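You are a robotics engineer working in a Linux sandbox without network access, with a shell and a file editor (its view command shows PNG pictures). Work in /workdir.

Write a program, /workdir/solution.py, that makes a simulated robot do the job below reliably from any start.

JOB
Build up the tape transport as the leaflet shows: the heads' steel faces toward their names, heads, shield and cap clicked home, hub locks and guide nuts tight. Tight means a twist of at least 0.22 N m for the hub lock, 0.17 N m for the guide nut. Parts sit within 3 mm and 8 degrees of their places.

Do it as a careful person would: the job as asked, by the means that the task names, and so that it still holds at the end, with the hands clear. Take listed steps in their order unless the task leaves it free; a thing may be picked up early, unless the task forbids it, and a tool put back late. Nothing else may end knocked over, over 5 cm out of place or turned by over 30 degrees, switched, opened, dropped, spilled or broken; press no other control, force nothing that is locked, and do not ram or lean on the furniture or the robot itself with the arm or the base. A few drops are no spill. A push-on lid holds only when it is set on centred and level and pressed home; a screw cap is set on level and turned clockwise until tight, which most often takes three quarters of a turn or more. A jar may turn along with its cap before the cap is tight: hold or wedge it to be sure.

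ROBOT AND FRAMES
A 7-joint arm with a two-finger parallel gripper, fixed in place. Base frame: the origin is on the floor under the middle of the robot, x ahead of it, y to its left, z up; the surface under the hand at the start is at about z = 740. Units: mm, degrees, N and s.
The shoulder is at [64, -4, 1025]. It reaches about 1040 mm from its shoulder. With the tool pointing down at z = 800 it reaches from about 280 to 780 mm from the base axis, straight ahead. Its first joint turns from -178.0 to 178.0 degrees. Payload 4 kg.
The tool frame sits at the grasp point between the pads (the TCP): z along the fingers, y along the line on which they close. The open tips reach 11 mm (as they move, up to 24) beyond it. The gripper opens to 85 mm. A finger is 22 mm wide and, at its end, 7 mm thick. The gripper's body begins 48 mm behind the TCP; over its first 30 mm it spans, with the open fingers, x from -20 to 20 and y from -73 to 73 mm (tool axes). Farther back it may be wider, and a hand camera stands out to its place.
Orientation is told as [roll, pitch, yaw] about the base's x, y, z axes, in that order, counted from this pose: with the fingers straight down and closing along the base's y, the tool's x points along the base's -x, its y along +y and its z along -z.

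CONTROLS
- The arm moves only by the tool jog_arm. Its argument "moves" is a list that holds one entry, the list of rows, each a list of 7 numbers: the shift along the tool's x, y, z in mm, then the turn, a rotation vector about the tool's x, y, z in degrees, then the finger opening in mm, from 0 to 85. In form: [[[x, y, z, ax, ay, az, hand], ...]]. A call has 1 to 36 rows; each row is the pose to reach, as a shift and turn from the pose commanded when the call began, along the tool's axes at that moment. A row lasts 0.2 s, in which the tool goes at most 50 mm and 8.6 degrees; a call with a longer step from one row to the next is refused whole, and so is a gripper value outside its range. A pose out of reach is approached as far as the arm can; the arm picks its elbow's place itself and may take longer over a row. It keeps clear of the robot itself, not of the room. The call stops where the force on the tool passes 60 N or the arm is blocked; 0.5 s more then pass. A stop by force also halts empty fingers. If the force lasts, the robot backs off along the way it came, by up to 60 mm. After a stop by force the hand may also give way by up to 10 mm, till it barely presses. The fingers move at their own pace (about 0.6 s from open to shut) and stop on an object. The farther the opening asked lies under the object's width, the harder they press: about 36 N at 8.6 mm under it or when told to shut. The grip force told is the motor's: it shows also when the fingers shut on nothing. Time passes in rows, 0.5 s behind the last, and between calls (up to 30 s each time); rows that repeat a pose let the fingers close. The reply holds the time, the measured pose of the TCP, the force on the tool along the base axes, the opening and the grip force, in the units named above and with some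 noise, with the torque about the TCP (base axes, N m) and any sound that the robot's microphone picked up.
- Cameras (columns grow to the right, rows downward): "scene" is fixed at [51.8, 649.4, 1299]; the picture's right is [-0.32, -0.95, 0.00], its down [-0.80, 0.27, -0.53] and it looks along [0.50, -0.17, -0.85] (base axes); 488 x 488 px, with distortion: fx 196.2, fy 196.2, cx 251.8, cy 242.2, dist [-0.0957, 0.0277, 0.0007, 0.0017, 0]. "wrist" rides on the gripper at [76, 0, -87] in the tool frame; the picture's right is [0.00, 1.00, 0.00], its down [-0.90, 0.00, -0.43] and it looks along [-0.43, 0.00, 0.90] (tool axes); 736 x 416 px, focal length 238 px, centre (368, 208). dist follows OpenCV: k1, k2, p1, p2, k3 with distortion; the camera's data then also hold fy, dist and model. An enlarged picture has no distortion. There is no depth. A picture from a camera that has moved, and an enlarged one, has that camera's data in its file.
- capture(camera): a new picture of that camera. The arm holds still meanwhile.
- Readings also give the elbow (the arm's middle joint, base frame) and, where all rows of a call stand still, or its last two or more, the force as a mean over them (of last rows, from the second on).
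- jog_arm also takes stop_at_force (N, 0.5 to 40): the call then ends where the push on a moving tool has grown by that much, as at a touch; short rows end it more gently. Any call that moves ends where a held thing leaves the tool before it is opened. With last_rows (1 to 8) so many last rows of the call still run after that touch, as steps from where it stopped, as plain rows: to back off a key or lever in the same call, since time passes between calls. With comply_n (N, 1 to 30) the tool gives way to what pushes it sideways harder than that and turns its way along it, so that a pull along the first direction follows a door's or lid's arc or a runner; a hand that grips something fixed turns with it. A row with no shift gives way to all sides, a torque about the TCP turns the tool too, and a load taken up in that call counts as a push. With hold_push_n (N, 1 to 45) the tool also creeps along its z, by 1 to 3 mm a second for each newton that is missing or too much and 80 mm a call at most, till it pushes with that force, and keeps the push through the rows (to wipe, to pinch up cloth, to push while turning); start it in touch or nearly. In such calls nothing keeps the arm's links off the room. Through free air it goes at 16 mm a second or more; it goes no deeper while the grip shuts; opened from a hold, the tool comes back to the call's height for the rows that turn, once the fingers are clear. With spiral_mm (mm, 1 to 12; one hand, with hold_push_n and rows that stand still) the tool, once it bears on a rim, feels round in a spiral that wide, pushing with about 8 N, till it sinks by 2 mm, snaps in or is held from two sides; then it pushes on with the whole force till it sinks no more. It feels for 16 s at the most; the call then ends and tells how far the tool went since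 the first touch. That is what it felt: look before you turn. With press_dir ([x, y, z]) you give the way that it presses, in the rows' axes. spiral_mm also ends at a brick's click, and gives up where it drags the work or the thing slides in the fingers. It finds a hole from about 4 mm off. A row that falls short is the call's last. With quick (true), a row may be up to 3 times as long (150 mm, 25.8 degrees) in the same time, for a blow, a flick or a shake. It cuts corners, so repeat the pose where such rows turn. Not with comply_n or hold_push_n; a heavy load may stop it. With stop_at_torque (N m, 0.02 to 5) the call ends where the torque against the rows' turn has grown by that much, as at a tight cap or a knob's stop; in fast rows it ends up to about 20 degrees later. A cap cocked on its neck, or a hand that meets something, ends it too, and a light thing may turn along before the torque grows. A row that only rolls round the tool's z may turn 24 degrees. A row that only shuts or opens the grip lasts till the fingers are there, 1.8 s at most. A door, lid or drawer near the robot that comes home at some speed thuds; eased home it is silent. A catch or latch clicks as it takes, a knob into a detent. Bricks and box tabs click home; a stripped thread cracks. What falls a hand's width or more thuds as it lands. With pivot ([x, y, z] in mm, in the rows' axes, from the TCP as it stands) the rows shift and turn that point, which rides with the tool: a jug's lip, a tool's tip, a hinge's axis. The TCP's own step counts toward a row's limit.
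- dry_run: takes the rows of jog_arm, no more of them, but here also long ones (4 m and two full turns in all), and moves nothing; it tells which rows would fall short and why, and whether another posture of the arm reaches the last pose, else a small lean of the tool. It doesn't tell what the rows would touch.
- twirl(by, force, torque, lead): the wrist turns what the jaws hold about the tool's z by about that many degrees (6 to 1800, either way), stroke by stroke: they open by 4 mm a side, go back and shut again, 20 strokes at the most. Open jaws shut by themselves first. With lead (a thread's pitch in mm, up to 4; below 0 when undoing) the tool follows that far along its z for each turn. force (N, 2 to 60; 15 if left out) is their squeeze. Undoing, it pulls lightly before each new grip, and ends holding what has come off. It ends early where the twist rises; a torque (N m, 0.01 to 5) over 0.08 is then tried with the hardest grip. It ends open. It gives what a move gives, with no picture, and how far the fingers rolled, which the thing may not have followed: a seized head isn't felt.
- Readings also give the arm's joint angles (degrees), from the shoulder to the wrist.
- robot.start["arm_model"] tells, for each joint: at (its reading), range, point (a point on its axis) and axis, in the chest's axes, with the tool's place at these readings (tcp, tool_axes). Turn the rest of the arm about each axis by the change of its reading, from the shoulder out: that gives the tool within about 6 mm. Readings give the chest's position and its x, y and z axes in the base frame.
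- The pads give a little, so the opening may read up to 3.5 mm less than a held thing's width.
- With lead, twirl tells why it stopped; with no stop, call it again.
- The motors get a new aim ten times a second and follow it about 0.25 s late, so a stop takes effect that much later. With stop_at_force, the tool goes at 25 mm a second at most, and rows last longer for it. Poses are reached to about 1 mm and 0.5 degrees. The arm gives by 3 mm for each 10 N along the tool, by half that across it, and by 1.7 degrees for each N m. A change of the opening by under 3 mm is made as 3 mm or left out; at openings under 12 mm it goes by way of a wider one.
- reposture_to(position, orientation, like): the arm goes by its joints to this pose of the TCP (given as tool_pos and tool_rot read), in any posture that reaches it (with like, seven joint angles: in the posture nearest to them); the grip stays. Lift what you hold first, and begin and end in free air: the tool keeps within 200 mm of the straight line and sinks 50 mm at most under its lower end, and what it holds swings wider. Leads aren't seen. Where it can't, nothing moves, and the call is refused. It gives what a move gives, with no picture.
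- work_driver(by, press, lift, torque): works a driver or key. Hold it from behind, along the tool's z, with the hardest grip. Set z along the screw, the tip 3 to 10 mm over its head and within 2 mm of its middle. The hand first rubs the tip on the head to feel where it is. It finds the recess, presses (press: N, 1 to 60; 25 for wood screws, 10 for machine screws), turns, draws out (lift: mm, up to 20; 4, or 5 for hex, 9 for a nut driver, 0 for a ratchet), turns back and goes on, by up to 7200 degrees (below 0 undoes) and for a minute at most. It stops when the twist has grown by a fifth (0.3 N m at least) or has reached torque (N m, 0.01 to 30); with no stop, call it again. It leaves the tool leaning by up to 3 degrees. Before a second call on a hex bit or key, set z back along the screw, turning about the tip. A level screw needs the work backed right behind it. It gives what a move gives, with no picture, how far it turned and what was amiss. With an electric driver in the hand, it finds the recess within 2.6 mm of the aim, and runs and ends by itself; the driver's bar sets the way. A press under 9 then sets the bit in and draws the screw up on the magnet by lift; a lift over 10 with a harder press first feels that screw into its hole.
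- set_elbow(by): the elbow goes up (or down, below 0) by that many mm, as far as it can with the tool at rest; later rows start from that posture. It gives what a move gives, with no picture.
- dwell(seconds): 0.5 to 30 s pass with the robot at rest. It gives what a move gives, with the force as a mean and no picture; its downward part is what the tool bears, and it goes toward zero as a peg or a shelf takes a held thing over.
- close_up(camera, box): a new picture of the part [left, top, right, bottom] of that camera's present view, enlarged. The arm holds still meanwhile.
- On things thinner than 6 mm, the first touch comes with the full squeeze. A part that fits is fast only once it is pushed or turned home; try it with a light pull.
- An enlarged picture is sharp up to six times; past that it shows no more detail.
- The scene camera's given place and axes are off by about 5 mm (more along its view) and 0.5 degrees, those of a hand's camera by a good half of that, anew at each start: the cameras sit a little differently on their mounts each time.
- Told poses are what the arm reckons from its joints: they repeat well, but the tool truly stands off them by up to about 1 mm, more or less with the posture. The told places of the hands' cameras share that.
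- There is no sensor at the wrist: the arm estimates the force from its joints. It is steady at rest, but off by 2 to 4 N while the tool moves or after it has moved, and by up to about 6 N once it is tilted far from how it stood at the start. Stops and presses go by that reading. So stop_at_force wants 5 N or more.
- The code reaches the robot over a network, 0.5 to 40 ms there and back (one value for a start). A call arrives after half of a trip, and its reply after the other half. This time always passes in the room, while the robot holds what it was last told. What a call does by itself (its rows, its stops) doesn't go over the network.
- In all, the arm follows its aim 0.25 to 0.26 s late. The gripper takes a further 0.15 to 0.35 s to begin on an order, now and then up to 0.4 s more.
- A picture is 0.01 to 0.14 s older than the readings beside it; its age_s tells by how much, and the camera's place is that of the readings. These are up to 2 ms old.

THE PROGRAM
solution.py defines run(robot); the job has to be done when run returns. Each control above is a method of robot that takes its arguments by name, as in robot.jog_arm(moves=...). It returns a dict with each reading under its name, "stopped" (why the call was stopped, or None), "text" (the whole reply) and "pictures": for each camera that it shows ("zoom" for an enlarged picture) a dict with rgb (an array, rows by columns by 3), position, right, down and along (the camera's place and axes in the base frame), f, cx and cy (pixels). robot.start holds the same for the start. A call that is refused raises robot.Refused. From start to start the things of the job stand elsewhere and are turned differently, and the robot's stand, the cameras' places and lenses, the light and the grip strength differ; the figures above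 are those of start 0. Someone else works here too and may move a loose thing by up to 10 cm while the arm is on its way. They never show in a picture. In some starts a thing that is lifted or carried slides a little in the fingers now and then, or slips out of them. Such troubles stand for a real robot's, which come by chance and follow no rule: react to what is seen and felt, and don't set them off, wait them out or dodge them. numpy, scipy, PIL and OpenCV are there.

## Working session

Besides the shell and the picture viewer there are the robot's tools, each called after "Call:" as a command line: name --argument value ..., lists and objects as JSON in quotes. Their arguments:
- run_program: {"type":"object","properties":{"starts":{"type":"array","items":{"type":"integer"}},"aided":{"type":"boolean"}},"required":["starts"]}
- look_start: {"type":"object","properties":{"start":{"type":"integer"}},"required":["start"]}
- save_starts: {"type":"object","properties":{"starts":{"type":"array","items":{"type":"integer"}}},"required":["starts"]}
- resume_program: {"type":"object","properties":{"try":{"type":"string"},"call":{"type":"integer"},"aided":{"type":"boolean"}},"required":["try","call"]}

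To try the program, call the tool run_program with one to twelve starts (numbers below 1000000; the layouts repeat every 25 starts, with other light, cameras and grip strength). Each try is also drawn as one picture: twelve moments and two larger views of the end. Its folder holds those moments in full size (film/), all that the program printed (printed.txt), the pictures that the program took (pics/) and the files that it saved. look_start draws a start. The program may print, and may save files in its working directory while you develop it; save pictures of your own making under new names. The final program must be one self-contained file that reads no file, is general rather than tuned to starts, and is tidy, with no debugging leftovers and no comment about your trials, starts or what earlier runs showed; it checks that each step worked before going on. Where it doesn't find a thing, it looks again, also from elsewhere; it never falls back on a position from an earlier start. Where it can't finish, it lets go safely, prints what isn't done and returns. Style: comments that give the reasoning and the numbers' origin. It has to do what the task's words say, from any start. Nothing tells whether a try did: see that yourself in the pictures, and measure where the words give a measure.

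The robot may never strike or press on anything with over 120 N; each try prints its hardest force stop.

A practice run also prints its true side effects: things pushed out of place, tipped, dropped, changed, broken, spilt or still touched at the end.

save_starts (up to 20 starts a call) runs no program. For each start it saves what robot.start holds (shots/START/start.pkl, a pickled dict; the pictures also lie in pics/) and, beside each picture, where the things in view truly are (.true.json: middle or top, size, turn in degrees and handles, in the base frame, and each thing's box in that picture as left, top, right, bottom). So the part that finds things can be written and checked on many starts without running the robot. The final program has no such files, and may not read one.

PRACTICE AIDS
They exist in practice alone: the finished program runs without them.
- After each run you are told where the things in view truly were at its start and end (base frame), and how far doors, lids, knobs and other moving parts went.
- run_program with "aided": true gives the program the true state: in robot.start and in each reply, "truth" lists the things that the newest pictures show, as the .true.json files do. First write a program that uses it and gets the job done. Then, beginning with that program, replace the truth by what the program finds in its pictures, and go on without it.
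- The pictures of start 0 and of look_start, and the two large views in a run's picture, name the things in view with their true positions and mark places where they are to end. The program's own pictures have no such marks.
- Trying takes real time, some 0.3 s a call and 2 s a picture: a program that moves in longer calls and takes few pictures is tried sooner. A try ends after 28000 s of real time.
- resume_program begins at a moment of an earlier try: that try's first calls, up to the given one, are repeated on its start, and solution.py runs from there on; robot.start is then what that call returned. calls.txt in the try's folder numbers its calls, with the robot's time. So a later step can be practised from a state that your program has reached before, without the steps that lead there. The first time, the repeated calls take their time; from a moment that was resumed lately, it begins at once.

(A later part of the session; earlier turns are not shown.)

```bash
cd /workdir; cat dev/p0_head.py dev/p1_arm.py dev/p2_cam.py
```

```text
"""Builds up the tape transport with one arm and its wrist camera."""
import functools
import itertools
import math
import re

import cv2
import numpy as np
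from scipy import sparse
from scipy.spatial.transform import Rotation

X, Y, UP = np.eye(3)
FLIP = np.diag([-1.0, 1.0, -1.0])        # tool axes at roll = pitch = yaw = 0


def unit(v):
    v = np.asarray(v, float)
    return v / np.maximum(np.linalg.norm(v, axis=-1, keepdims=True), 1e-12)


def turn(axis, degrees):
    return Rotation.from_rotvec(unit(axis) * math.radians(degrees)).as_matrix()


def swing(a, b):
    """The shortest rotation that takes direction a to direction b."""
    axis = np.cross(a, b)
    if np.linalg.norm(axis) < 1e-9:
        axis = np.cross(a, np.eye(3)[np.argmin(np.abs(a))])
    return turn(axis, angle(a, b))


def angle(a, b):
    return math.degrees(math.acos(np.clip(unit(a) @ unit(b), -1, 1)))


def heading(degrees):
    return np.array([math.cos(math.radians(degrees)), math.sin(math.radians(degrees)), 0.0])


def frame(R=np.eye(3), p=(0, 0, 0)):
    """A pose, or an array of poses, from rotations and places."""
    T = np.zeros(np.broadcast_shapes(np.shape(R)[:-2], np.shape(p)[:-1]) + (4, 4))
    T[..., :3, :3], T[..., :3, 3], T[..., 3, 3] = R, p, 1
    return T


def shift(x=0.0, y=0.0, z=0.0):
    return frame(p=(x, y, z))


def along(axis, distance, T):
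    return frame(p=distance * axis) @ T


def inv(T):
    return frame(T[:3, :3].T, -T[:3, :3].T @ T[:3, 3])


def apply(T, points):
    return np.asarray(points, float) @ T[:3, :3].T + T[:3, 3]


def twist(v):
    """A small motion: three shifts in mm, then a rotation vector in radians."""
    return frame(Rotation.from_rotvec(v[3:]).as_matrix(), v[:3])


def apart(A, B):
    """Distance (mm) and angle (degrees) between two poses."""
    cos = (np.trace(A[:3, :3].T @ B[:3, :3]) - 1) / 2
    return np.linalg.norm(A[:3, 3] - B[:3, 3]), math.degrees(math.acos(np.clip(cos, -1, 1)))


class Setback(Exception):
    """A step did not go as planned; the hand is made free and the step is begun again."""

    def __init__(self, reason, place=None):
        super().__init__(reason)
        self.place = place        # where a new look may clear the matter up


def spins(axis, degrees):
    return Rotation.from_rotvec(np.outer(np.radians(degrees), axis)).as_matrix()


class Kinematics:
    """The arm with its elbow up, as a ball shoulder, a hinge and a ball wrist: right to about 1 cm."""

    def __init__(self, start):
        model = start["arm_model"]
        points = np.array(model["point"]) + start["chest position"]
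        tcp = np.array(model["tcp"]) + start["chest position"]
        self.shoulder = np.array([points[0, 0], points[0, 1], points[1, 2]])
        self.upper = np.linalg.norm(points[3] - points[1])
        self.fore = np.linalg.norm(points[5] - points[3])
        self.hand = np.linalg.norm(tcp - points[5])

    def wrist(self, T):
        """The wrist's middle, counted from the shoulder."""
        return T[..., :3, 3] - self.hand * T[..., :3, 2] - self.shoulder

    def spare(self, T):
        return self.upper + self.fore - np.linalg.norm(self.wrist(T), axis=-1)

    def joints(self, T):
        """Joint angles for tool poses (n, 4, 4). Joint 6 keeps its sign: a wrist that goes through straight may flip."""
        x, y, z = self.wrist(T).T
        a, b, d = self.upper, self.fore, np.sqrt(x * x + y * y + z * z)
        q1 = np.degrees(np.arctan2(y, x))
        q2 = np.degrees(np.arctan2(np.hypot(x, y), z) - np.arccos(np.clip((a * a + d * d - b * b) / (2 * a * d), -1, 1)))
        q4 = np.degrees(np.arccos(np.clip((d * d - a * a - b * b) / (2 * a * b), -1, 1)))
        W = (spins(UP, q1) @ spins(Y, q2 + q4)).transpose(0, 2, 1) @ T[:, :3, :3] * (-1, -1, 1)
        q5 = -np.arctan2(W[:, 1, 2], W[:, 0, 2])
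        q6 = np.arccos(np.clip(W[:, 2, 2], -1, 1))
        q7 = -np.arctan2(W[:, 2, 1], -W[:, 2, 0])
        return np.c_[q1, q2, 0 * q1, q4, np.degrees(np.c_[q5, q6, q7])]

    def poses(self, q):
        upper = spins(UP, q[:, 0]) @ spins(Y, q[:, 1])
        fore = upper @ spins(Y, q[:, 3])
        R = fore @ spins(UP, -q[:, 4]) @ spins(Y, q[:, 5]) @ spins(UP, -q[:, 6]) * (-1, -1, 1)
        return frame(R, self.shoulder + self.upper * upper[:, :, 2] + self.fore * fore[:, :, 2] + self.hand * R[:, :, 2])

    def strain(self, T):
        """A cost for each pose that grows toward the joints' ends, full stretch and a straight wrist."""
        q = np.abs(self.joints(T))
        reach = np.hypot(*self.wrist(T)[:, :2].T)
        shares = np.c_[(60 - self.spare(T)) / 48, (260 - reach) / 80, (q[:, 3] - 125) / 15, (q[:, 4] - 80) / 50,
                       (q[:, 5] - 95) / 17, (38 - q[:, 5]) / 20, (q[:, 6] - 100) / 62].clip(0)
        return np.where(shares.max(1) > 1, np.inf, (shares ** 2).sum(1) + (q[:, 6] / 300) ** 2)


def line(A, B, step=40.0):
    """Poses from A to B in rows of at most `step` mm and 7 degrees."""
    gap, turned = apart(A, B)
    n = math.ceil(max(gap / step, turned / 7, 1e-6))
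    share = np.arange(1, n + 1)[:, None] / n
    spin = Rotation.from_matrix(A[:3, :3].T @ B[:3, :3]).as_rotvec()
    return list(frame(A[:3, :3] @ Rotation.from_rotvec(share * spin).as_matrix(), A[:3, 3] + share * (B - A)[:3, 3]))


def paced(path):
    """Rows along a finely sampled path, with a gentle start and stop."""
    length = np.cumsum([0] + [max(np.divide(apart(A, B), (43, 7.6))) for A, B in zip(path, path[1:])])
    n = math.ceil(length[-1] + 1.9)
    speed = np.minimum(1, 0.35 * np.minimum(np.arange(1, n + 1), np.arange(n, 0, -1)))
    marks = np.cumsum(speed) / speed.sum() * length[-1]
    return [path[i] for i in np.searchsorted(length, marks[:-1])] + [path[-1]]


class Arm:
    """Sends the tool through poses, which are 4 x 4 frames in the base frame.

    Rows count from the pose last commanded (`aim`), which friction in the joints leaves some
    tenths of a millimetre from the measured one (`pose`).
    """

    def __init__(self, robot):
        self.robot = robot
        self.kin = Kinematics(robot.start)
        self.opening, self.clicked = 85.0, False
        self.note(robot.start)

    def note(self, reply, aim=None):
        self.reply, self.width = reply, reply["grip_width"]
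        R = Rotation.from_euler("xyz", reply["tool_rot"], degrees=True).as_matrix() @ FLIP
        self.pose = frame(R, reply["tool_pos"])
        self.clicked |= bool(re.search("heard.*snap", reply["text"]))
        self.aim = self.pose if aim is None or reply["stopped"] or "out of reach" in reply["text"] else aim
        return reply

    def follow(self, path, opening=None, **options):
        """Runs the rows; tells whether all of them ran."""
        self.opening = self.opening if opening is None else min(opening, 85.0)
        for poses in np.split(np.array(path), range(36, len(path), 36)):
            steps = inv(self.aim) @ poses
            rows = np.c_[steps[:, :3, 3], Rotation.from_matrix(steps[:, :3, :3]).as_rotvec(degrees=True),
                         np.full(len(steps), self.opening)]
            self.note(self.robot.jog_arm(moves=[rows.tolist()], **options), poses[-1])
            if self.aim is self.pose:
                return False
        return True

    def move(self, T, step=40.0, opening=None, **options):
        return self.follow(line(self.aim, T, step), opening, **options)

    def grip(self, opening):
        self.follow([self.aim], opening)

    def push(self, way, force):
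        """Pushes on until something clicks, or with that force; then takes the load off again."""
        for _ in range(6):
            more = force + way @ self.reply["force"]
            if self.clicked or more < 3 or not self.move(along(way, 7, self.aim), 0.8, stop_at_force=min(max(more, 7), 40)):
                break
            DEBUG('push', self)
        self.move(self.pose)

    def feel(self, way, force):
        """Feels round for the hole, and pushes into it."""
        self.note(self.robot.jog_arm(moves=[[[0, 0, 0, 0, 0, 0, self.opening]] * 4], hold_push_n=force, spiral_mm=4,
                                     press_dir=(way @ self.aim[:3, :3]).tolist()))

    def raised(self, T, rise):
        """A pose lifted, and drawn in where that would take it out of reach."""
        T = shift(z=rise) @ T
        return frame(p=-unit(self.kin.wrist(T) * (1, 1, 0)) * max(0, 15 - self.kin.spare(T))) @ T if rise else T

    def route(self, T, rise, drop):
        """Up, over by the joints' shortest way, which rolls the wrist the right way round, and down."""
        A, B = self.raised(self.aim, rise), self.raised(T, drop)
        qa, qb = self.kin.joints(np.array([A, B]))
        over = self.kin.poses(np.linspace(qa, qb, math.ceil(np.abs(qb - qa).sum() * 3) + 2))
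        return [self.aim, *line(self.aim, A, 2)], list(over[1:-1]), [B, *line(B, T, 2)]

    def lift_elbow(self):
        """Rolling the tool swings the elbow aside bit by bit; this brings it back to the top."""
        if abs(self.reply["joint angles"][2]) > 32:
            aim = self.aim
            self.note(self.robot.set_elbow(by=300))
            self.move(aim)

    def untangle(self):
        """Goes back to the posture of the start by short stages: first the wrist up high, then its own joints."""
        DEBUG('untangle', self.reply["joint angles"], self.kin.joints(self.pose[None])[0])
        self.move(self.raised(self.aim, max(900 - self.aim[2, 3], 1)))
        now = np.r_[self.kin.joints(self.pose[None])[0, :4], self.reply["joint angles"][4:]]
        usual = np.r_[now[0], 24, 0, 79, 0, 77, 0]
        high = np.r_[usual[:4], now[4:]]
        stages = np.vstack([np.linspace(now, high, 3)[1:], np.linspace(high, usual, 5)[1:]])
        for q, T in zip(stages, self.kin.poses(stages)):
            rpy = Rotation.from_matrix(T[:3, :3] @ FLIP).as_euler("xyz", degrees=True)
            self.note(self.robot.reposture_to(position=T[:3, 3].tolist(), orientation=rpy.tolist(), like=q.tolist()))
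            DEBUG('stage', q, self.reply["joint angles"], self.pose[:3, 3])


# The colours of the things: middle and half width of the hue (degrees), and the least saturation.
HUES = {"red": (-2, 15, 0.28), "orange": (21, 12, 0.36), "wood": (28, 14, 0.22), "brass": (51, 21, 0.26),
        "green": (138, 40, 0.08), "blue": (220, 22, 0.14)}


def ramp(value, none, full):
    return np.clip((value - none) / (full - none), 0, 1)


class View:
    """A picture with its camera; `pose` takes camera axes (right, down, along) to the base frame."""

    def __init__(self, picture, mount=np.eye(4), white=np.ones(3)):
        self.rgb = picture["rgb"]
        self.f, self.fy = picture["f"], picture.get("fy", picture["f"])
        self.centre = np.array([picture["cx"], picture["cy"]], float)
        self.dist = picture.get("dist")
        axes = Rotation.from_matrix(np.c_[picture["right"], picture["down"], picture["along"]]).as_matrix()
        self.told = frame(axes, picture["position"])
        self.pose = self.told @ mount
        self.white = white
        self.covers = []            # bodies in front of the scene, as (shape, pose)
        self.cached = self.tints = None

    def gradients(self):
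        """Colour gradients, evened out between light and shade, and the size of their grain."""
        if self.cached is None:
            image = cv2.GaussianBlur(self.rgb.astype(np.float32), (0, 0), 0.8)
            level = cv2.GaussianBlur(image.mean(2), (0, 0), 6)[..., None]
            gain = 1 / (8 * np.sqrt(level + 20) * 10)
            gx, gy = (cv2.Sobel(image, cv2.CV_32F, *d) * gain for d in ((1, 0), (0, 1)))
            grain = np.median(np.linalg.norm(gx[::3, ::3], axis=2))
            self.cached = gx, gy, max(1.2 * grain, 0.006)
        return self.cached

    def project(self, points):
        local = apply(inv(self.pose), points)
        xy = local[..., :2] / np.maximum(local[..., 2:], 1.0)
        if self.dist is not None:
            k1, k2, p1, p2, k3 = self.dist
            x, y = xy[..., 0], xy[..., 1]
            r2 = x * x + y * y
            gain = 1 + r2 * (k1 + r2 * (k2 + r2 * k3))
            xy = np.stack([x * gain + 2 * p1 * x * y + p2 * (r2 + 2 * x * x),
                           y * gain + 2 * p2 * x * y + p1 * (r2 + 2 * y * y)], -1)
        return xy * [self.f, self.fy] + self.centre - 0.5

    def ray(self, pixels):
        xy = (np.asarray(pixels, float) + 0.5 - self.centre) / [self.f, self.fy]
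        return unit(np.concatenate([xy, np.ones_like(xy[..., :1])], -1) @ self.pose[:3, :3].T)

    def inside(self, pixels, margin=1):
        h, w = self.rgb.shape[:2]
        return ((pixels >= margin) & (pixels <= np.array([w, h]) - 1 - margin)).all(-1)

    def sees(self, points, covers=()):
        """Whether points lie in the picture with none of the covers in front of them."""
        eye = self.pose[:3, 3]
        seen = self.inside(self.project(points), 3) & ((points - eye) @ self.pose[:3, 2] > 30)
        for shape, pose in (*self.covers, *covers):
            local, origin = apply(inv(pose), points[seen]), apply(inv(pose), eye)
            near = np.linalg.norm(np.cross(unit(local - origin), shape.middle - origin), axis=-1) < shape.size
            if near.any():
                near[near] = shape.hides(local[near], origin)
                seen[seen] = ~near
        return seen

    def plan(self, image, points):
        """An image of the picture's size, laid onto a grid of points (rows, columns, 3)."""
        pixels = self.project(points).astype(np.float32)
        row, column = points.shape[0] // 2, points.shape[1] // 2
        stride = np.linalg.norm(pixels[row, column] - pixels[row, column - 1])
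        if stride > 1.2:
            image = cv2.GaussianBlur(image, (0, 0), min(0.4 * stride, 5))
        return cv2.remap(image, pixels, None, cv2.INTER_LINEAR, borderMode=cv2.BORDER_REPLICATE)

    def tint(self, name):
        """How well each pixel suits a colour, from 0 to 1; `white` takes the cast out first."""
        if self.tints is None:
            image = cv2.GaussianBlur(self.rgb.astype(np.float32), (0, 0), 1.0) / self.white.astype(np.float32)
            hue, value = cv2.cvtColor(image, cv2.COLOR_RGB2HSV)[..., 0], image.max(2)
            chroma = value - image.min(2)
            small = cv2.resize(value, None, fx=0.1, fy=0.1, interpolation=cv2.INTER_AREA).clip(0, 255)
            level = cv2.resize(cv2.medianBlur(small.astype(np.uint8), 31), value.shape[::-1]) + np.float32(5)
            rich = chroma / (value + 15)
            self.tints = {key: np.exp(-(((hue - middle + 180) % 360 - 180) / width) ** 4) * ramp(rich, low, low + 0.14)
                          for key, (middle, width, low) in HUES.items()}
            self.tints["black"] = ramp(value / level, 0.85, 0.55) * ramp(chroma / level, 0.16, 0.08)
            self.tints["steel"] = ramp(rich, 0.28, 0.18)           # mirrors the room: dark or bright
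            self.tints["pale"] = self.tints["steel"] * ramp(value / level, 0.7, 1.05)
            self.tints["brass"] = np.maximum(self.tints["brass"], ramp(value - chroma / 2, 195, 220))    # or glare
            self.tints["bright"] = ramp(rich, 0.45, 0.3) * ramp(value / np.percentile(level, 20), 1.2, 1.6)
        return self.tints[name]
```

```bash
cd /workdir; cat dev/p3_shape.py dev/p4_parts.py
```

```text
class Shape:
    """A body made of upright cylinders and boxes, with the edges that a camera sees on it.

    rounds: (x, y, radius, z0, z1); boxes: (x0, x1, y0, y1, z0, z1); rings (x, y, radius, z) and
    panels (x0, x1, y0, y1, z) are outlines drawn on its level faces: holes and printing; curves are
    rows of points on other edges.
    Plain boxes take up room but show no edges. Tints name the colours of the rounds, then the boxes.
    Edge points lie `pitch` apart, but a straight edge has `least` of them, and a ring four times as many.
    """

    def __init__(self, rounds=(), boxes=(), rings=(), panels=(), curves=(), plain=(), tints=(), pitch=2.0, least=3):
        self.rounds = np.array(rounds, float).reshape(-1, 5)
        self.boxes = np.array([*boxes, *plain], float).reshape(-1, 6)
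        self.tints = list(tints)
        self.pitch = pitch
        pieces = []

        def ring(x, y, r, z):
            a = np.linspace(0, 2 * np.pi, max(4 * least, round(2 * np.pi * r / pitch)), endpoint=False) + 0.1
            pieces.append(np.c_[x + r * np.cos(a), y + r * np.sin(a), z + 0 * a, -np.sin(a), np.cos(a), 0 * a])

        def line(a, b):
            a, b = np.array(a, float), np.array(b, float)
            n = max(least, round(np.linalg.norm(b - a) / pitch))
            pieces.append(np.c_[a + np.outer((np.arange(n) + 1) / (n + 1), b - a), np.tile(unit(b - a), (n, 1))])

        def panel(x0, x1, y0, y1, z):
            corners = [(x0, y0, z), (x1, y0, z), (x1, y1, z), (x0, y1, z)]
            for i in range(4):
                line(corners[i - 1], corners[i])

        for x, y, r, z0, z1 in self.rounds:
            ring(x, y, r, z0)
            ring(x, y, r, z1)
        for x0, x1, y0, y1, z0, z1 in boxes:
            panel(x0, x1, y0, y1, z0)
            panel(x0, x1, y0, y1, z1)
            for x, y in itertools.product((x0, x1), (y0, y1)):
                line((x, y, z0), (x, y, z1))
        for item in rings:
            ring(*item)
        for item in panels:
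            panel(*item)
        pieces += [np.c_[curve, unit(np.gradient(curve, axis=0))] for curve in curves]
        self.fixed = np.vstack(pieces)
        self.walls = np.array([(x, y, r, z, side) for x, y, r, z0, z1 in self.rounds for side in (-1, 1)
                               for z in np.linspace(z0, z1, max(2, round((z1 - z0) / pitch)) + 2)[1:-1]])
        self.skin = self.patches()
        self.points = np.vstack([self.fixed[::2, :3], self.skin[:, :3]])
        self.middle = (self.points.min(0) + self.points.max(0)) / 2
        self.size = np.linalg.norm(self.points - self.middle, axis=1).max()

    def patches(self):
        """Small patches of the surface, as rows of place, normal, area and the solid's number."""
        def cells(low, high):
            n = int(np.clip((high - low) / (2.5 * self.pitch), 2, 16))
            return low + (np.arange(n) + 0.5) * (high - low) / n

        rows = []
        for number, (x, y, r, z0, z1) in enumerate(self.rounds):
            around, heights, radii = cells(0, 2 * np.pi * r) / r, cells(z0, z1), cells(0.35 * r, r)
            for c, s in zip(np.cos(around), np.sin(around)):
                rows += [(x + r * c, y + r * s, z, c, s, 0, 2 * np.pi * r * (z1 - z0) / len(around) / len(heights), number)
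                         for z in heights]
                rows += [(x + d * c, y + d * s, z, 0, 0, up, 2 * np.pi * d * 0.65 * r / len(around) / len(radii), number)
                         for d in radii for z, up in ((z0, -1), (z1, 1))]
        for number, box in enumerate(self.boxes, len(self.rounds)):
            spans = box.reshape(3, 2)
            for axis, side in itertools.product(range(3), (0, 1)):
                places = list(itertools.product(*(spans[i, side:side + 1] if i == axis else cells(*spans[i])
                                                  for i in range(3))))
                area = np.prod(np.delete(np.diff(spans), axis)) / len(places)
                rows += [(*p, *np.eye(3)[axis] * (2 * side - 1), area, number) for p in places]
        rows = np.array(rows)
        return rows[self.distance(rows[:, :3] + 0.2 * rows[:, 3:6]) > 0]

    def distance(self, points):
        """How far points (in the body's frame) lie outside the body; below 0 inside."""
        x, y, z = np.moveaxis(points, -1, 0)
        gaps = [(np.maximum(x0 - x, x - x1), np.maximum(y0 - y, y - y1), np.maximum(z0 - z, z - z1))
                for x0, x1, y0, y1, z0, z1 in self.boxes]
        gaps += [(np.hypot(x - cx, y - cy) - r, np.maximum(z0 - z, z - z1)) for cx, cy, r, z0, z1 in self.rounds]
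        return np.min([np.sqrt(sum(np.maximum(g, 0) ** 2 for g in gap)) + np.minimum(np.max(gap, 0), 0)
                       for gap in gaps], 0)

    def entry(self, points, way, shrink=0.0):
        """At what share of `way` rays from the points enter the body (its own frame); inf for a miss."""
        way = np.where(np.abs(way) < 1e-9, 1e-9, way)
        spans = []
        for box in self.boxes:
            a, b = (box[0::2] + shrink - points) / way, (box[1::2] - shrink - points) / way
            spans.append((np.minimum(a, b).max(-1), np.maximum(a, b).min(-1)))
        flat = (way[..., :2] ** 2).sum(-1)
        for x, y, r, z0, z1 in self.rounds:
            off = points[..., :2] - (x, y)
            mid = -(off * way[..., :2]).sum(-1) / flat
            half = np.sqrt(np.maximum(mid ** 2 - ((off ** 2).sum(-1) - (r - shrink) ** 2) / flat, 0))
            a, b = (z0 + shrink - points[..., 2]) / way[..., 2], (z1 - shrink - points[..., 2]) / way[..., 2]
            spans.append((np.maximum(mid - half, np.minimum(a, b)), np.minimum(mid + half, np.maximum(a, b))))
        return np.min([np.where((enter < leave) & (leave > 0), enter, np.inf) for enter, leave in spans], 0)

    def hides(self, points, eye):
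        """Whether the body stands between each point and the eye (both in its own frame)."""
        return self.entry(points, eye - points, shrink=0.1) < 1

    def edges(self, eyes, every=1):
        """Edge points, their directions and whether they show, for eyes (n, 3) in the body's frame."""
        items = np.broadcast_to(self.fixed, (len(eyes),) + self.fixed.shape)
        if len(self.walls):
            x, y, r, z, side = self.walls.T
            dx, dy = eyes[:, :1] - x, eyes[:, 1:2] - y
            a = np.arctan2(dy, dx) + side * np.arccos(np.minimum(r / np.maximum(np.hypot(dx, dy), 1e-6), 1))
            sides = np.stack([x + r * np.cos(a), y + r * np.sin(a), z + 0 * a, 0 * a, 0 * a, 1 + 0 * a], -1)
            items = np.concatenate([items, sides], 1)
        points, directions = items[:, ::every, :3], items[:, ::every, 3:]
        sight = unit(eyes[:, None] - points)
        end_on = np.abs((sight * directions).sum(-1)) > 0.96
        return points, directions, ~self.hides(points, eyes[:, None]) & ~end_on

    def faces(self, eyes):
        """How large each patch of the skin looks from each eye (n, 3); 0 where it is hidden."""
        points, normals = self.skin[:, :3], self.skin[:, 3:6]
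        facing = np.maximum((unit(eyes[:, None] - points) * normals).sum(-1), 0)
        return facing * self.skin[:, 6] * ~self.hides(points, eyes[:, None])


def sample(image, pixels):
    flat = np.ascontiguousarray(pixels, np.float32).reshape(-1, pixels.shape[-2], 2)
    out = cv2.remap(image, flat, None, cv2.INTER_LINEAR, borderMode=cv2.BORDER_REPLICATE)
    return out.reshape(pixels.shape[:-1] + image.shape[2:])


def match_edges(shape, pose, view, reach, covers=()):
    """Looks up to `reach` mm to both sides of each of the model's edges for the picture's edge.

    Returns the points (base frame), their normals in the picture, the offsets found (px), the
    clearness of each (0 to 1), the scale (px per mm) and the points' numbers in the model.
    """
    eye = view.pose[:3, 3]
    points, directions, shown = (a[0] for a in shape.edges(apply(inv(pose), eye[None])))
    points, directions = apply(pose, points), directions @ pose[:3, :3].T
    pixels = view.project(points)
    depth = (points - eye) @ view.pose[:3, 2]
    shown = shown.copy()
    shown[shown] = view.sees(points[shown], covers)
    index = np.flatnonzero(shown)
    if not len(index):
        return None
    points, pixels, scale = points[index], pixels[index], view.f / depth[index]
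    along = unit(view.project(points + 0.1 * directions[index]) - pixels)
    normal = along[:, ::-1] * (1, -1)
    span = np.maximum(reach * scale, 1.5)
    n = int(min(span.max(), 40) * 2) + 2
    steps = np.arange(-n, n + 1) * 0.5
    gx, gy, noise = view.gradients()
    energy = 0
    for slide in (-1.5, 0.0, 1.5):
        spots = (pixels + slide * along)[:, None] + steps[:, None] * normal[:, None]
        energy = energy + np.stack([sample(gx, spots), sample(gy, spots)], -1) / 3
    across = np.linalg.norm((energy * normal[:, None, None]).sum(-1), axis=-1)
    lengthwise = np.linalg.norm((energy * along[:, None, None]).sum(-1), axis=-1)
    left, mid, right = across[:, :-2], across[:, 1:-1], across[:, 2:]
    strength = np.maximum(mid - 1.5 * lengthwise[:, 1:-1] - noise, 0) * ((mid >= left) & (mid > right))
    clear = strength / (strength + 2 * noise)
    near = np.exp(-(steps[1:-1] / span[:, None]) ** 2) * (np.abs(steps[1:-1]) <= span[:, None])
    pick = (np.arange(len(index)), np.argmax(clear * strength ** 0.25 * near, 1))
    bend = np.minimum(left[pick] - 2 * mid[pick] + right[pick], -1e-6)
    offset = steps[1:-1][pick[1]] + 0.25 * np.clip((left[pick] - right[pick]) / bend, -1, 1)
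    return points, normal, offset, clear[pick] * (near[pick] > 0), scale, index


def pixel_jacobian(view, points, normal, about):
    """How far each point moves along its normal (px) for a twist of the points about a frame."""
    local = apply(inv(view.pose), points)
    z = local[:, 2:]
    pull = view.f / z * np.c_[normal, -(normal * local[:, :2]).sum(1, keepdims=True) / z]
    pull = pull @ view.pose[:3, :3].T @ about[:3, :3]
    return np.c_[pull, np.cross(apply(inv(about), points), pull)]


def edge_weights(offset, clear, scale, reach):
    width = np.maximum(0.5 * reach * scale, 0.7)
    return clear ** 2 / (1 + (offset / width) ** 2) ** 2 / (0.3 + 0.1 * scale) ** 2


def fit_pose(shape, pose, views, reaches=(3, 2, 1.2, 0.8, 0.5), covers=(), anchor=None):
    """Moves the model until its edges lie on those of the pictures.

    anchor = (pose, frame, spreads): what is known beforehand, as six spreads (mm, radians) along
    and about that frame's axes.
    """
    for reach in np.repeat(reaches, 2):
        H, g = np.diag([0.3] * 3 + [60.0] * 3), np.zeros(6)
        for view in views:
            found = match_edges(shape, pose, view, reach, covers)
            if found is not None:
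                points, normal, offset, clear, scale, _ = found
                J = pixel_jacobian(view, points, normal, pose)
                weight = edge_weights(offset, clear, scale, reach)
                H += J.T @ (J * weight[:, None])
                g += J.T @ (weight * offset)
        if anchor is not None:
            known, axes, spreads = anchor
            turned = Rotation.from_matrix(known[:3, :3] @ pose[:3, :3].T).as_rotvec()
            A = np.kron(np.eye(2), axes[:3, :3].T @ pose[:3, :3]) / np.array(spreads)[:, None]
            miss = np.r_[(known[:3, 3] - pose[:3, 3]) @ axes[:3, :3], turned @ axes[:3, :3]] / spreads
            H += A.T @ A
            g += A.T @ miss
        pose = pose @ twist(np.linalg.solve(H, g))
    return pose


def edge_support(shape, pose, views, covers=(), slack=0.6, least=0.15):
    """How well the pictures bear out the model's edges, from 0 to 1.

    The worst direction counts half, so that one long straight edge doesn't pass for a thing.
    """
    scores, counts = [], []
    for view in views:
        found = match_edges(shape, pose, view, 1.5 * slack, covers)
        if found is not None:
            _, normal, offset, clear, scale, _ = found
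            marks = clear * np.exp(-(offset / np.maximum(slack * scale, 1.0)) ** 2)
            facing = (normal @ np.array([heading(a)[:2] for a in range(0, 180, 30)]).T) ** 2
            scores.append((marks.mean() + (marks @ facing / (facing.sum(0) + 0.5)).min()) / 2)
            counts.append(len(marks))
    return np.average(scores, weights=counts) if sum(counts) > least * len(shape.fixed) else 0.0


def fit_mount(shape, pose, views, mount, reaches, height=None):
    """Finds how the camera sits on its mount, together with the pose of the body that all views show.

    Each view may be off a little by itself, as the arm truly stands up to 1 mm from where it reckons.
    Views from above tell little of the camera's place along its axis; the body's `height` settles that.
    """
    slack = np.zeros((len(views), 6))
    firmness = np.tile(30 / np.repeat([0.3, 0.001], 3) ** 2, len(views))
    for reach in np.repeat(reaches, 2):
        H = np.diag(np.r_[np.tile([0.3] * 3 + [60.0] * 3, 2), firmness])
        g = np.r_[np.zeros(12), -firmness * slack.ravel()]
        if height is not None:
            H[2, 2] += 1500
            g[2] += 1500 * (height - pose[2, 3])
        for i, view in enumerate(views):
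            view.pose = view.told @ twist(slack[i]) @ mount
            found = match_edges(shape, pose, view, reach)
            if found is not None:
                points, normal, offset, clear, scale, _ = found
                camera = -pixel_jacobian(view, points, normal, view.pose)
                J = np.zeros((len(points), len(g)))
                J[:, np.r_[:12, 12 + 6 * i:18 + 6 * i]] = np.c_[pixel_jacobian(view, points, normal, pose), camera, camera]
                weight = edge_weights(offset, clear, scale, reach)
                H += J.T @ (J * weight[:, None])
                g += J.T @ (weight * offset)
        step = np.linalg.solve(H, g).reshape(-1, 6)
        pose, mount, slack = pose @ twist(step[0]), mount @ twist(step[1]), slack + step[2:]
    return pose, mount


# All sizes were measured with the wrist camera. Outlines lie a little inside the chamfered edges.
TABLE_TOP, MAT_TOP, DECK_TOP = 740.0, 748.0, 788.3
TABLE_FRONT = -200         # the table's near edge, from the middle of the mat

# The deck's frame lies on its top, x along the long side, the heads' names toward -y.
SPINDLES = [(-100, 66), (100, 66)]
GUIDES = [(-148, -50), (148, -50)]
SOCKETS = [(-52, -30), (-10, -30), (32, -30)]
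SHIELD_POSTS = [(-80, -30), (60, -30)]
PIN = (82, -94)
SLOTS = [(-60, 0), (0, 0), (60, 0)]


class Kind:
    """A sort of thing: its shape and colour, the attitudes that the search tries, and how it is held.

    grips: (frame, half width, half height, thickness) of each pair of faces that the pads may
    close on, along the frame's y; on a round part the pads touch along a line, which has no width.
    alike: the turns that leave it looking the same.
    """

    def __init__(self, name, shape, attitudes=(), tint=None, grips=(), alike=(np.eye(4),)):
        self.name, self.shape, self.attitudes, self.tint = name, shape, np.array(attitudes), tint
        self.grips, self.alike = grips, np.array(alike)
        self.round = not len(shape.boxes)
        self.sure = 0.38 if shape.size > 35 else 0.58 if self.round else 0.48      # scores that look-alikes stay under


def leanings(tilts):
    """Rotations that lean the upright by these angles, in directions about 14 degrees apart."""
    return [turn(heading(way), tilt) for tilt in tilts
            for way in np.linspace(0, 360, max(1, round(26 * math.sin(math.radians(tilt)))), endpoint=False)]


def spun(rests, step, around=360):
    return [turn(UP, yaw) @ rest for rest in rests for yaw in np.arange(0, around, step)]


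def turned(name, tint, steps, tilts, band, thickness, bores, pitch=1.5, blind=False):
    """A round part from its steps (radius, top), starting at z = 0; the pads hold it on a band (from, to)."""
    feet = [0] + [top for _, top in steps]
    shape = Shape([(0, 0, r, foot, top) for (r, top), foot in zip(steps, feet)], tints=[tint] * len(steps),
                  rings=[(0, 0, r, z) for r in bores for z in ([0] if blind else [0, feet[-1]])], pitch=pitch,
                  least=12 if blind else 3)
    alike = frame(spins(UP, np.arange(0, 360, 15)))
    if len(steps) == 1 and not blind:
        alike = [*alike, *(frame(turn(X, 180), feet[-1] * UP) @ alike)]
    grips = [(shift(z=np.mean(band)), 0, np.ptp(band) / 2, thickness)]
    if len(steps) == 1:
        grips.append((frame(turn(X, 90), (0, 0, feet[-1] / 2)), 6, 6, feet[-1]))
    return Kind(name, shape, leanings(tilts), tint, grips, alike)


def head(name, tint):
    """A head's frame lies under its body, in the middle of the peg; the steel face looks along -y.

    That face mirrors the mat and shows no clear edges, so it is mostly the peg that tells the attitude.
    """
    shape = Shape(boxes=[(-9.7, 9.7, -6.9, 10.7, 0.3, 21.6), (-5.6, 5.6, -3.15, 3.15, -6.8, 0.3)],
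                  curves=[[heading(a) * (9.8, -5.8, 0) + (0, -7, z) for a in range(12, 180, 12)] for z in (0.3, 21.6)],
                  plain=[(-8.4, 8.4, -10.2, -6.9, 0.5, 21.4), (-4.5, 4.5, -12.6, -10.2, 0.5, 21.4)],
                  tints=[tint, "brass"], pitch=1.8, least=10)
    rests = [turn(axis, 90) for axis in (X, -X, Y, -Y)] + [turn(X, 180), np.eye(3)]
    tipped = [turn(heading(way), tilt) @ rest for rest in rests for tilt, step in ((18, 90), (36, 90))
              for way in range(0, 360, step)] + [turn(heading(way), 26) @ rest for rest in rests for way in range(45, 360, 90)]
    grips = [(frame(turn(UP, yaw), (0, -1, 11)), 4, 11, 24) for yaw in (0, 180)]
    grips += [(frame(turn(UP, yaw), (0, 1, 11)), 8, 11, 20) for yaw in (90, 270)]
    grips += [(frame(turn(X, roll), (0, 0, 7.4)), 6, 4, 29) for roll in (90, 270)]
    return Kind(name, shape, spun(rests, 10) + spun(tipped, 20), tint, grips)


DECK = Kind("deck", Shape(
    rounds=[(*p, *size) for p in SPINDLES for size in ((10.3, 0, 3), (3.9, 3, 51.2))]
    + [(*p, *size) for p in GUIDES for size in ((7.9, 0, 4), (2.9, 4, 47.3))]
    + [(*p, *size) for p in SHIELD_POSTS for size in ((5, 0, 35.4), (3, 35.4, 43.3))]
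    + [(82, -68, 7.6, 0, 4), (82, -68, 3.9, 4, 27.5), (*PIN, 2.9, 5, 30.3)],
    boxes=[(-179.2, 179.2, -124.2, 124.2, -4, 0), (-68, 48, -44, -16, 0, 8), (29.7, 90.3, -101.3, -86.7, 0, 5)],
    plain=[(-179.2, 179.2, -124.2, 124.2, -40, -4)], rings=[(*p, 49.3, 0) for p in SPINDLES],
    panels=[(x - 6.55, x + 6.55, y - 4.15, y + 4.15, 8) for x, y in SOCKETS]
    + [(x - 19.15, x + 19.15, -68.4, -56.1, 0) for x, _ in SOCKETS],
    tints=[None] * 15 + ["bright", "black"], pitch=3), spun([np.eye(3)], 3), "bright")
RACK = Kind("rack", Shape(boxes=[(-85, 85, -18, 18, 0, 10)], tints=["wood"],
                          panels=[(x - 6.6, x + 6.6, -4.15, 4.15, 10) for x, _ in SLOTS]), spun([np.eye(3)], 3, 180), "wood")
MAT = Kind("mat", Shape(boxes=[(-439.5, 439.5, -159.5, 159.5, -8, 0)], pitch=8))
LEAFLET = Kind("leaflet", Shape(boxes=[(-220, 220, -5, 300, -30, 7)], pitch=12))
LEAFLET_SLOPE = 62

ANY_TILT = (0, 13, 26, 39, 55, 72, 90)
REEL = turned("reel table", "steel", [(44.5, 6), (15.4, 20)], (0, 6, 12, 24), (6.5, 20), 32, [4.8], pitch=2)
ADAPTOR = turned("hub adaptor", "black", [(37.8, 8), (24.8, 30)], (0, 8, 16, 28, 40), (10, 30), 50, [4.7], pitch=2)
LOCK = turned("hub lock", "orange", [(16, 16)], ANY_TILT, (2, 16), 32, [4.4])
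FLANGE = turned("guide flange", "steel", [(15.6, 8)], ANY_TILT, (0, 8), 32, [3.9])
SLEEVE = turned("guide sleeve", "pale", [(10.4, 15.6)], ANY_TILT, (0.5, 15.6), 21, [3.5])
NUT = turned("guide nut", "brass", [(12.1, 13)], ANY_TILT, (1.5, 13), 24.5, [3.8])
ROLLER = turned("pinch roller", "black", [(18, 15.4)], ANY_TILT, (1, 15.4), 36, [3.5, 7.6])
CAP = turned("cap", "red", [(10.9, 11.8)], ANY_TILT + (108, 125, 141, 160, 180), (0.5, 11.8), 22, [3.6], blind=True)
SHIELD = Kind("shield", Shape(boxes=[(-80, 80, -16.9, 16.9, 0.2, 11.8)], tints=["blue"],
                              rings=[(x, 0, 3.6, z) for x in (-70, 70) for z in (0.2, 11.8)]),
              spun([turn(X, roll) for roll in (0, -15, 15, -30, 30, 90)], 3, 180), "blue",
              [(shift(z=6), 9, 6, 34)], frame(spins(UP, [0, 180])))
ERASE, RECORD, PLAY = head("erase head", "black"), head("record head", "red"), head("play head", "green")
STOCK = {RACK: 1, SHIELD: 1, REEL: 2, ADAPTOR: 2, ROLLER: 1, LOCK: 2, NUT: 2, SLEEVE: 2, FLANGE: 4, CAP: 1, RECORD: 1,
         PLAY: 1, ERASE: 1}


def reach_of(width):
    """How far the fingertips stand beyond the TCP; they swing on links of 57 mm."""
    return 24 - 57.15 * (0.996 - math.sqrt(1 - ((width / 2 - 5.2) / 57.15) ** 2))


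def hand_boxes(width):
    """The two fingers from tip to knuckle, then palm, body, camera, its housings and the wrist."""
    w, tip = width / 2, reach_of(width)
    finger = [(11, w, w + 7.5, tip - 14, tip), (11, w, w + 10, tip - 26, tip - 14), (11, w, w + 15, tip - 38, tip - 26),
              (19.5, min(w, 12), w + 32, -78, tip - 38)]
    return [(-x, x, *sorted((s * y0, s * y1)), z0, z1) for x, y0, y1, z0, z1 in finger for s in (-1, 1)] + [
        (-20, 20, -40, 40, -78, -54), (-40, 40, -43, 43, -142, -78), (40, 104, -22, 22, -125, -78),
        (-75, 90, -48, 48, -195, -140), (-48, 48, -48, 48, -355, -195)]


@functools.lru_cache(None)
def hand_shape(width):
    return Shape(boxes=hand_boxes(width)[:10], pitch=40)


@functools.lru_cache(None)
def hand_points(width):
    """Points on the hand, tips first, close enough together that no post fits between them."""
    clouds = []
    for number, box in enumerate(hand_boxes(width)):
        step = 3.7 if number < 4 else 6.5 if number < 11 else 11
        axes = [np.linspace(low, high, math.ceil((high - low) / step) + 1) for low, high in np.reshape(box, (3, 2))]
        points = np.stack(np.meshgrid(*axes), -1).reshape(-1, 3)
        clouds.append(points[((points == box[0::2]) | (points == box[1::2])).any(1)])
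    return np.vstack(clouds)


@functools.lru_cache(None)
def grasp_families(kind):
    """All ways to hold a part, as (thickness, tool poses in the part's frame, their costs), best first.

    Within a family the tool leans alike about the closing line, and differs in depth and side shift.
    The more of the held faces lies well within the pads, the lower the cost.
    """
    families = []
    for (faces, half_width, half_height, thickness), lean in itertools.product(kind.grips, np.arange(-180, 180, 7.5)):
        contact = apply(faces, [(x * half_width, 0, z * half_height) for x in (-1, 0, 1) for z in np.linspace(-0.95, 0.95, 20)])
        tip, fingers, found = reach_of(thickness), hand_points(round(thickness + 5))[:450], []
        for side, depth in itertools.product((0, -3.5, 3.5, -7, 7), np.arange(half_height - 1.6, -5, -1.25)):
            grasp = faces @ frame(turn(Y, lean) @ FLIP) @ shift(x=side, z=depth - tip)
            x, _, z = apply(inv(grasp), contact).T
            share = np.mean(ramp(np.abs(x), 10.5, 8) * ramp(tip - z, 0, 2.5))
            if share > 0.28 and kind.shape.distance(apply(grasp, fingers)).min() > 1.2:
                found.append((-2 * math.log(share) + 0.04 * abs(side), grasp))
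        if found:
            costs, grasps = zip(*sorted(found, key=lambda item: item[0]))
            families.append((thickness, np.array(grasps), costs))
    return families


class Seat:
    """Where a part goes on the deck or the rack, and how it is made fast there.

    z is the height of its underside when it is home, mouth that at which it first meets its post
    or socket. A screwed part has a torque to reach and a thread's pitch.
    """

    def __init__(self, kind, xy, z, mouth, click=False, torque=0.0, pitch=0.0, base=DECK, yaw=0):
        self.kind, self.pose, self.mouth, self.base = kind, frame(turn(UP, yaw), (*xy, z)), mouth, base
        self.depth = mouth - z
        self.click, self.torque, self.pitch = click, torque, pitch


# The leaflet's steps in their order. The torques asked lie well over those needed (0.22 and 0.17 N m).
STEPS = [
    *(Seat(REEL, xy, 3, 52) for xy in SPINDLES),
    *(Seat(ADAPTOR, xy, 9, 52) for xy in SPINDLES),
    *(Seat(LOCK, xy, 39, 52, torque=0.34, pitch=1.25) for xy in SPINDLES),
    *(Seat(kind, xy, 8, 15, click=True) for kind, xy in zip((ERASE, RECORD, PLAY), SOCKETS)),
    Seat(SHIELD, np.mean(SHIELD_POSTS, 0), 36, 44, click=True),
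    *(Seat(FLANGE, xy, 4, 48) for xy in GUIDES),
    *(Seat(SLEEVE, xy, 12, 48) for xy in GUIDES),
    *(Seat(FLANGE, xy, 28, 48) for xy in GUIDES),
    *(Seat(NUT, xy, 36, 48, torque=0.27, pitch=1.0) for xy in GUIDES),
    Seat(ROLLER, PIN, 5, 31),
    Seat(CAP, PIN, 21, 31, click=True),
]
```

```bash
cd /workdir; cat dev/p5_find.py dev/p6_world.py
```

```text
def level_grid(centre, cell, nx, ny=None):
    x, y = np.meshgrid(np.arange(-nx, nx + 1), np.arange(-(ny or nx), (ny or nx) + 1))
    return np.dstack([x, y, 0 * x]) * cell + centre


def edge_field(image):
    """The edges of an image as cosine and sine of twice their direction; faint ones count less."""
    light = np.log(image.astype(np.float32) + 20)
    gx, gy = (cv2.Sobel(light, cv2.CV_32F, *d) / 8 for d in ((1, 0), (0, 1)))
    a, b = (gy * gy - gx * gx).sum(2), -2 * (gx * gy).sum(2)
    return np.stack([a, b]) / (np.hypot(a, b) + 0.05 ** 2)


def tint_weights(shape, seen):
    """Shares of the skin's patches in the colour score: a small patch of its own colour counts much."""
    solids = shape.skin[:, 7].astype(int)
    weights = {}
    for name in set(shape.tints) - {None}:
        area = seen * np.isin(solids, [i for i, tint in enumerate(shape.tints) if tint == name])
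        weights[name] = area / np.sqrt(area.sum(-1, keepdims=True) + 1e-6)
    total = sum(w.sum(-1, keepdims=True) for w in weights.values())
    return {name: w / (total + 1e-6) for name, w in weights.items()}


def guesses(kind, views, spot, span, covers=(), count=6):
    """The poses near a spot on the ground whose outline and colours match the pictures best.

    Each attitude of the model is laid over each picture at every shift; the pictures' scores
    are then added up for each place in space.
    """
    shape, R = kind.shape, kind.attitudes
    cell = max(shape.size / 28, 0.9)
    n, k = math.ceil(span / cell), math.ceil(1.5 * shape.size / cell)
    rise = -((shape.points - shape.middle) @ R[:, 2].T).min(0)
    middles = spot + rise[:, None] * UP
    centre = spot + rise.mean() * UP
    places = np.array(list(itertools.product(range(-n, n + 1), range(-n, n + 1), np.array([-6, -3, 0, 3, 6]) / cell)))
    margin = n + math.ceil(8 / cell)
    grid = level_grid(centre, cell, k + margin)
    total = np.zeros((len(R), len(places)), np.float32)
    for view in views:
        eye = view.pose[:3, 3]
        seen = view.sees(grid, covers).astype(np.float32)
        if seen[k:-k, k:-k].mean() < 0.3:
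            continue

        def flat(points):
            ray = np.einsum("nij,nkj->nki", R, points - shape.middle) + middles[:, None] - eye
            return (eye[:2] + ray[..., :2] * (centre[2] - eye[2]) / ray[..., 2:] - centre[:2]) / cell

        eyes = np.einsum("nij,ni->nj", R, eye - middles) + shape.middle
        points, directions, shown = shape.edges(eyes, every=2)
        at = flat(points)
        dx, dy = np.moveaxis(unit(flat(points + 0.1 * directions) - at), -1, 0)
        share = shown / (shown.sum(1, keepdims=True) + 1e-6)
        layers = [(cv2.GaussianBlur(field * seen, (0, 0), 0.7), at, share * weight) for field, weight in
                  zip(edge_field(view.plan(view.rgb, grid)), (dx * dx - dy * dy, 2 * dx * dy))]
        at = flat(np.broadcast_to(shape.skin[:, :3], (len(R), len(shape.skin), 3)))
        layers += [(view.plan(view.tint(name), grid) * seen, at, 0.6 * weight)
                   for name, weight in tint_weights(shape, shape.faces(eyes)).items()]
        score = 0
        for image, at, weight in layers:
            rows, items = np.nonzero(weight)
            x, y = np.clip(np.rint(at[rows, items]).astype(int) + k, 0, 2 * k).T
            used, columns = np.unique(y * (2 * k + 1) + x, return_inverse=True)
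            windows = np.lib.stride_tricks.sliding_window_view(image, (2 * margin + 1,) * 2)[divmod(used, 2 * k + 1)]
            model = sparse.csr_matrix((weight[rows, items].astype(np.float32), (rows, columns)), (len(R), len(used)))
            score = score + model @ windows.reshape(len(used), (2 * margin + 1) ** 2).astype(np.float32)
        slant = (centre - eye)[:2] / (eye[2] - centre[2])
        x, y = np.clip(np.rint(places[:, :2] + places[:, 2:] * slant).astype(int) + margin, 0, 2 * margin).T
        total += score[:, y * (2 * margin + 1) + x]
    total -= 0.003 * cell * np.abs(places[:, 2])
    best, poses = total.argmax(1), []
    for i in np.argsort(-total.max(1)):
        pose = frame(R[i], middles[i] + places[best[i]] * cell - R[i] @ shape.middle)
        if all((angle(pose[:3, 2], other[:3, 2]) if kind.round else apart(pose, other)[1]) > 22 for other in poses):
            poses.append(pose)
            if len(poses) == count:
                break
    return poses


def spill(kind, pose, view):
    """How much of the thing's colour lies 4 mm outside its outline, where there should be none."""
    if kind.tint in ("steel", "pale", "green"):       # the table's and the mat's own colours
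        return 0.0
    middle = apply(pose, kind.shape.middle)
    centre, ways = view.project(middle), np.array([heading(a)[:2] for a in range(0, 360, 15)])
    support = ((view.project(apply(pose, kind.shape.points)) - centre) @ ways.T).max(0)
    support += 4 * view.f / np.linalg.norm(middle - view.pose[:3, 3])
    radii = (support / np.maximum(ways @ ways.T, 1e-3)).min(1)
    return sample(view.tint(kind.tint), (centre + radii[:, None] * ways)[None]).mean()


def judge(kind, pose, views, covers=()):
    """How well the pictures bear out a pose, from 0 to 1: its edges, and less so its colours."""
    shape = kind.shape
    edges = edge_support(shape, pose, views, covers, slack=max(0.7, shape.size / 120))
    points, fits, areas = apply(pose, shape.skin[:, :3]), [], []
    for view in views:
        seen = shape.faces(apply(inv(pose), view.pose[None, :3, 3]))[0] * view.sees(points, covers)
        pixels = view.project(points)[None]
        fit = sum(weight @ sample(view.tint(name), pixels)[0] for name, weight in tint_weights(shape, seen).items())
        fits.append(min(1.0, fit / 0.8) * ramp(spill(kind, pose, view), 0.8, 0.3))
        areas.append(seen.sum())
    return edges * (0.25 + 0.75 * np.average(fits, weights=areas)) if sum(areas) else 0.0


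def settle(shape, pose, views, covers=(), reach=None):
    """Fits a guess. One picture alone hardly tells the height, which is then kept as it is."""
    reach = reach or max(2.0, shape.size / 22)
    middle = apply(pose, shape.middle)[None]
    spread = 2.0 if sum(view.sees(middle, covers)[0] for view in views) > 1 else 0.1
    return fit_pose(shape, pose, views, np.geomspace(reach, 0.7, 4), covers, (pose, np.eye(4), (9, 9, spread, 1, 1, 1)))


def identify(kind, views, spot, span=12, covers=(), count=6):
    """The best pose of a thing near a spot on the ground, as (score, pose)."""
    views = [view for view in views if view.sees(level_grid(spot, kind.shape.size / 2, 1), covers).any()]
    poses = [settle(kind.shape, pose, views, covers) for pose in guesses(kind, views, spot, span, covers, count)]
    return max(((judge(kind, pose, views, covers), pose) for pose in poses), key=lambda found: found[0])


class Chart:
    """Pictures laid onto a level grid, to find the spots where a kind of thing may lie."""

    CELL = 2.0

    def __init__(self, views, grid, allowed):
        self.views, self.grid = views, grid
        self.fields = [edge_field(view.plan(view.rgb, grid)) for view in views]
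        self.seen, self.known = [view.sees(grid) & allowed for view in views], 0

    def spots(self, kind, count, covers):
        """Blobs of the thing's colour and size, with circles of its radius or with edges of all directions."""
        for view, seen in zip(self.views, self.seen):
            seen[seen] = view.sees(self.grid[seen], covers[self.known:])
        self.known = len(covers)
        shape = kind.shape
        radius = (shape.rounds[0, 2] if kind.round else 0.5 * shape.size) / self.CELL
        x, y = np.meshgrid(*[np.arange(-math.ceil(radius) - 4, math.ceil(radius) + 5)] * 2)
        ring = np.exp(-((np.hypot(x, y) - radius) / 1.2) ** 2)
        ring = ring / ring.sum() * -np.exp(2j * np.arctan2(y, x))
        score = np.zeros(self.grid.shape[:2], np.float32)
        for view, seen, field in zip(self.views, self.seen, self.fields):
            seen = cv2.erode(seen.astype(np.float32), np.ones((3, 3)))
            tint = view.plan(view.tint(kind.tint), self.grid) * seen
            inner = cv2.GaussianBlur(tint, (0, 0), 0.6 * radius)
            found = inner - cv2.GaussianBlur(tint, (0, 0), 1.5 * radius) / (cv2.GaussianBlur(seen, (0, 0), 1.5 * radius) + 0.01)
            if kind.round:
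                circle = cv2.filter2D(field[0] * seen, -1, ring.real) + cv2.filter2D(field[1] * seen, -1, ring.imag)
                found = 0.5 * found + circle * ramp(inner, 0, 0.5)
            elif shape.size < 30:
                a, b, busy = (cv2.GaussianBlur(layer * seen, (0, 0), radius) for layer in (*field, np.hypot(*field)))
                found = 0.5 * np.maximum(found, 0) + 2 * (busy - np.hypot(a, b)) * ramp(inner, 0, 0.4)
            score += cv2.GaussianBlur(cv2.dilate(np.maximum(found * seen, 0) ** 2, np.ones((5, 5))), (0, 0), 2)
        score /= np.maximum(cv2.GaussianBlur(np.sum(self.seen, 0, np.float32), (0, 0), 3), 1)
        spots = []
        while len(spots) < count and score.max() > 0.06 ** 2:
            row, column = np.unravel_index(score.argmax(), score.shape)
            spots.append(self.grid[row, column])
            cv2.circle(score, (int(column), int(row)), int(1.3 * radius) + 5, 0, -1)
        return spots


def find_mat(view):
    """The mat's pose from the scene picture: a green oblong with no green around its two ends."""
    cell = 8.0
    x, y, _ = np.abs(np.moveaxis(level_grid(0, cell, 61, 26), -1, 0))
    inner = (x < MAT.shape.boxes[0, 1]) & (y < MAT.shape.boxes[0, 3])
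    wings, border = inner & (x > 190), ~inner & (x > 190)        # the deck hides the middle
    kernel = (wings / wings.sum() - border / border.sum()).astype(np.float32)
    found = []
    for yaw in np.arange(-180, 0, 1.5):
        plane = frame(turn(UP, yaw), (0, 0, MAT_TOP))
        grid = apply(plane, level_grid(550 * Y, cell, 112, 68))
        image, seen = view.plan(view.rgb, grid), view.sees(grid)
        if seen.any():
            light = np.log(image.astype(np.float32) + 20)
            green = np.minimum(light[..., 1] - light[..., 0], light[..., 1] - light[..., 2])
            green = ramp(green - np.median(green[seen & (image.max(2) > 60)]), 0, 0.15) * seen
            score = cv2.filter2D(green, -1, kernel, borderType=cv2.BORDER_CONSTANT)
            found.append((score.max(), frame(plane[:3, :3], grid.reshape(-1, 3)[score.argmax()])))
    return max(found, key=lambda item: item[0])[1]


def find_leaflet(views, mat, covers):
    """The leaflet stands behind the mat; its foot is a bright edge as long as the sheet is wide."""
    cell, found = 2.0, []
    for yaw in np.arange(-30, 30.5, 1.0):
        plane = mat @ frame(turn(UP, yaw), (0, 280, TABLE_TOP - MAT_TOP))
        grid = apply(plane, level_grid(0, cell, 200, 65))
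        behind = apply(inv(mat), grid)[..., 1] > MAT.shape.boxes[0, 3] + 10
        total = weight = 0
        for view in views:
            light = np.log(view.plan(view.rgb, grid).mean(2) + 20)
            seen = view.sees(grid, covers) & behind
            total += np.clip(np.roll(light, -2, 0) - np.roll(light, 2, 0), 0, 0.12) * seen
            weight += seen
        score = cv2.blur(total / np.maximum(weight, 1), (round(420 / cell), 1))[2:-2]
        found.append((score.max(), frame(plane[:3, :3], grid[2:-2].reshape(-1, 3)[score.argmax()])))
    return max(found, key=lambda item: item[0])[1] @ frame(turn(X, LEAFLET_SLOPE))


class Thing:
    """A thing whose pose is known. `seat` is set while it sits on one, `fast` once it is clicked in or tight."""

    def __init__(self, kind, pose, score=1.0):
        self.kind, self.shape, self.pose, self.score = kind, kind.shape, pose, score
        self.seat = self.cached = None
        self.fast = False

    @property
    def middle(self):
        return apply(self.pose, self.shape.middle)

    def heights(self):
        """The corner (x, y) and the heights of its top on a 1 mm grid."""
        if self.cached is None or np.abs(self.cached[0] - self.pose)[:3].max() > 1e-3:
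            points = apply(self.pose, self.shape.points)
            low, high = np.floor(points.min(0) - 4).astype(int), np.ceil(points.max(0) + 4).astype(int)
            above = np.stack(np.mgrid[low[0]:high[0], low[1]:high[1], high[2]:high[2] + 1], -1)[:, :, 0]
            depth = self.shape.entry(apply(inv(self.pose), above), -self.pose[2, :3])
            self.cached = self.pose, low[:2], (high[2] - depth).astype(np.float32)
        return self.cached[1:]


class Relief:
    """The height of all that stands on the table, widened by a margin; the hand has to stay above it."""

    CORNER = np.array([-700, -1300])

    def __init__(self, things, margin=2):
        self.top = np.full((2100, 2600), TABLE_TOP, np.float32)
        for thing in things:
            corner, heights = thing.heights()
            x, y = corner - self.CORNER
            patch = self.top[x:x + heights.shape[0], y:y + heights.shape[1]]
            np.maximum(patch, heights, out=patch)
        self.top = cv2.dilate(self.top, cv2.getStructuringElement(cv2.MORPH_ELLIPSE, (2 * margin + 1,) * 2))

    def height(self, points):
        x, y = np.moveaxis(np.rint(points[..., :2] - self.CORNER).astype(int), -1, 0)
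        return self.top[x.clip(0, self.top.shape[0] - 1), y.clip(0, self.top.shape[1] - 1)]

    def clears(self, poses, points, gap):
        """For each pose, whether all points that ride with it lie at least `gap` above the relief."""
        left = np.arange(len(poses))
        for chunk in np.split(points, [150, 600]):
            placed = chunk @ poses[left, :3, :3].transpose(0, 2, 1) + poses[left, None, :3, 3]
            left = left[(placed[..., 2] - self.height(placed) >= gap).all(1)]
        return np.isin(np.arange(len(poses)), left)
```

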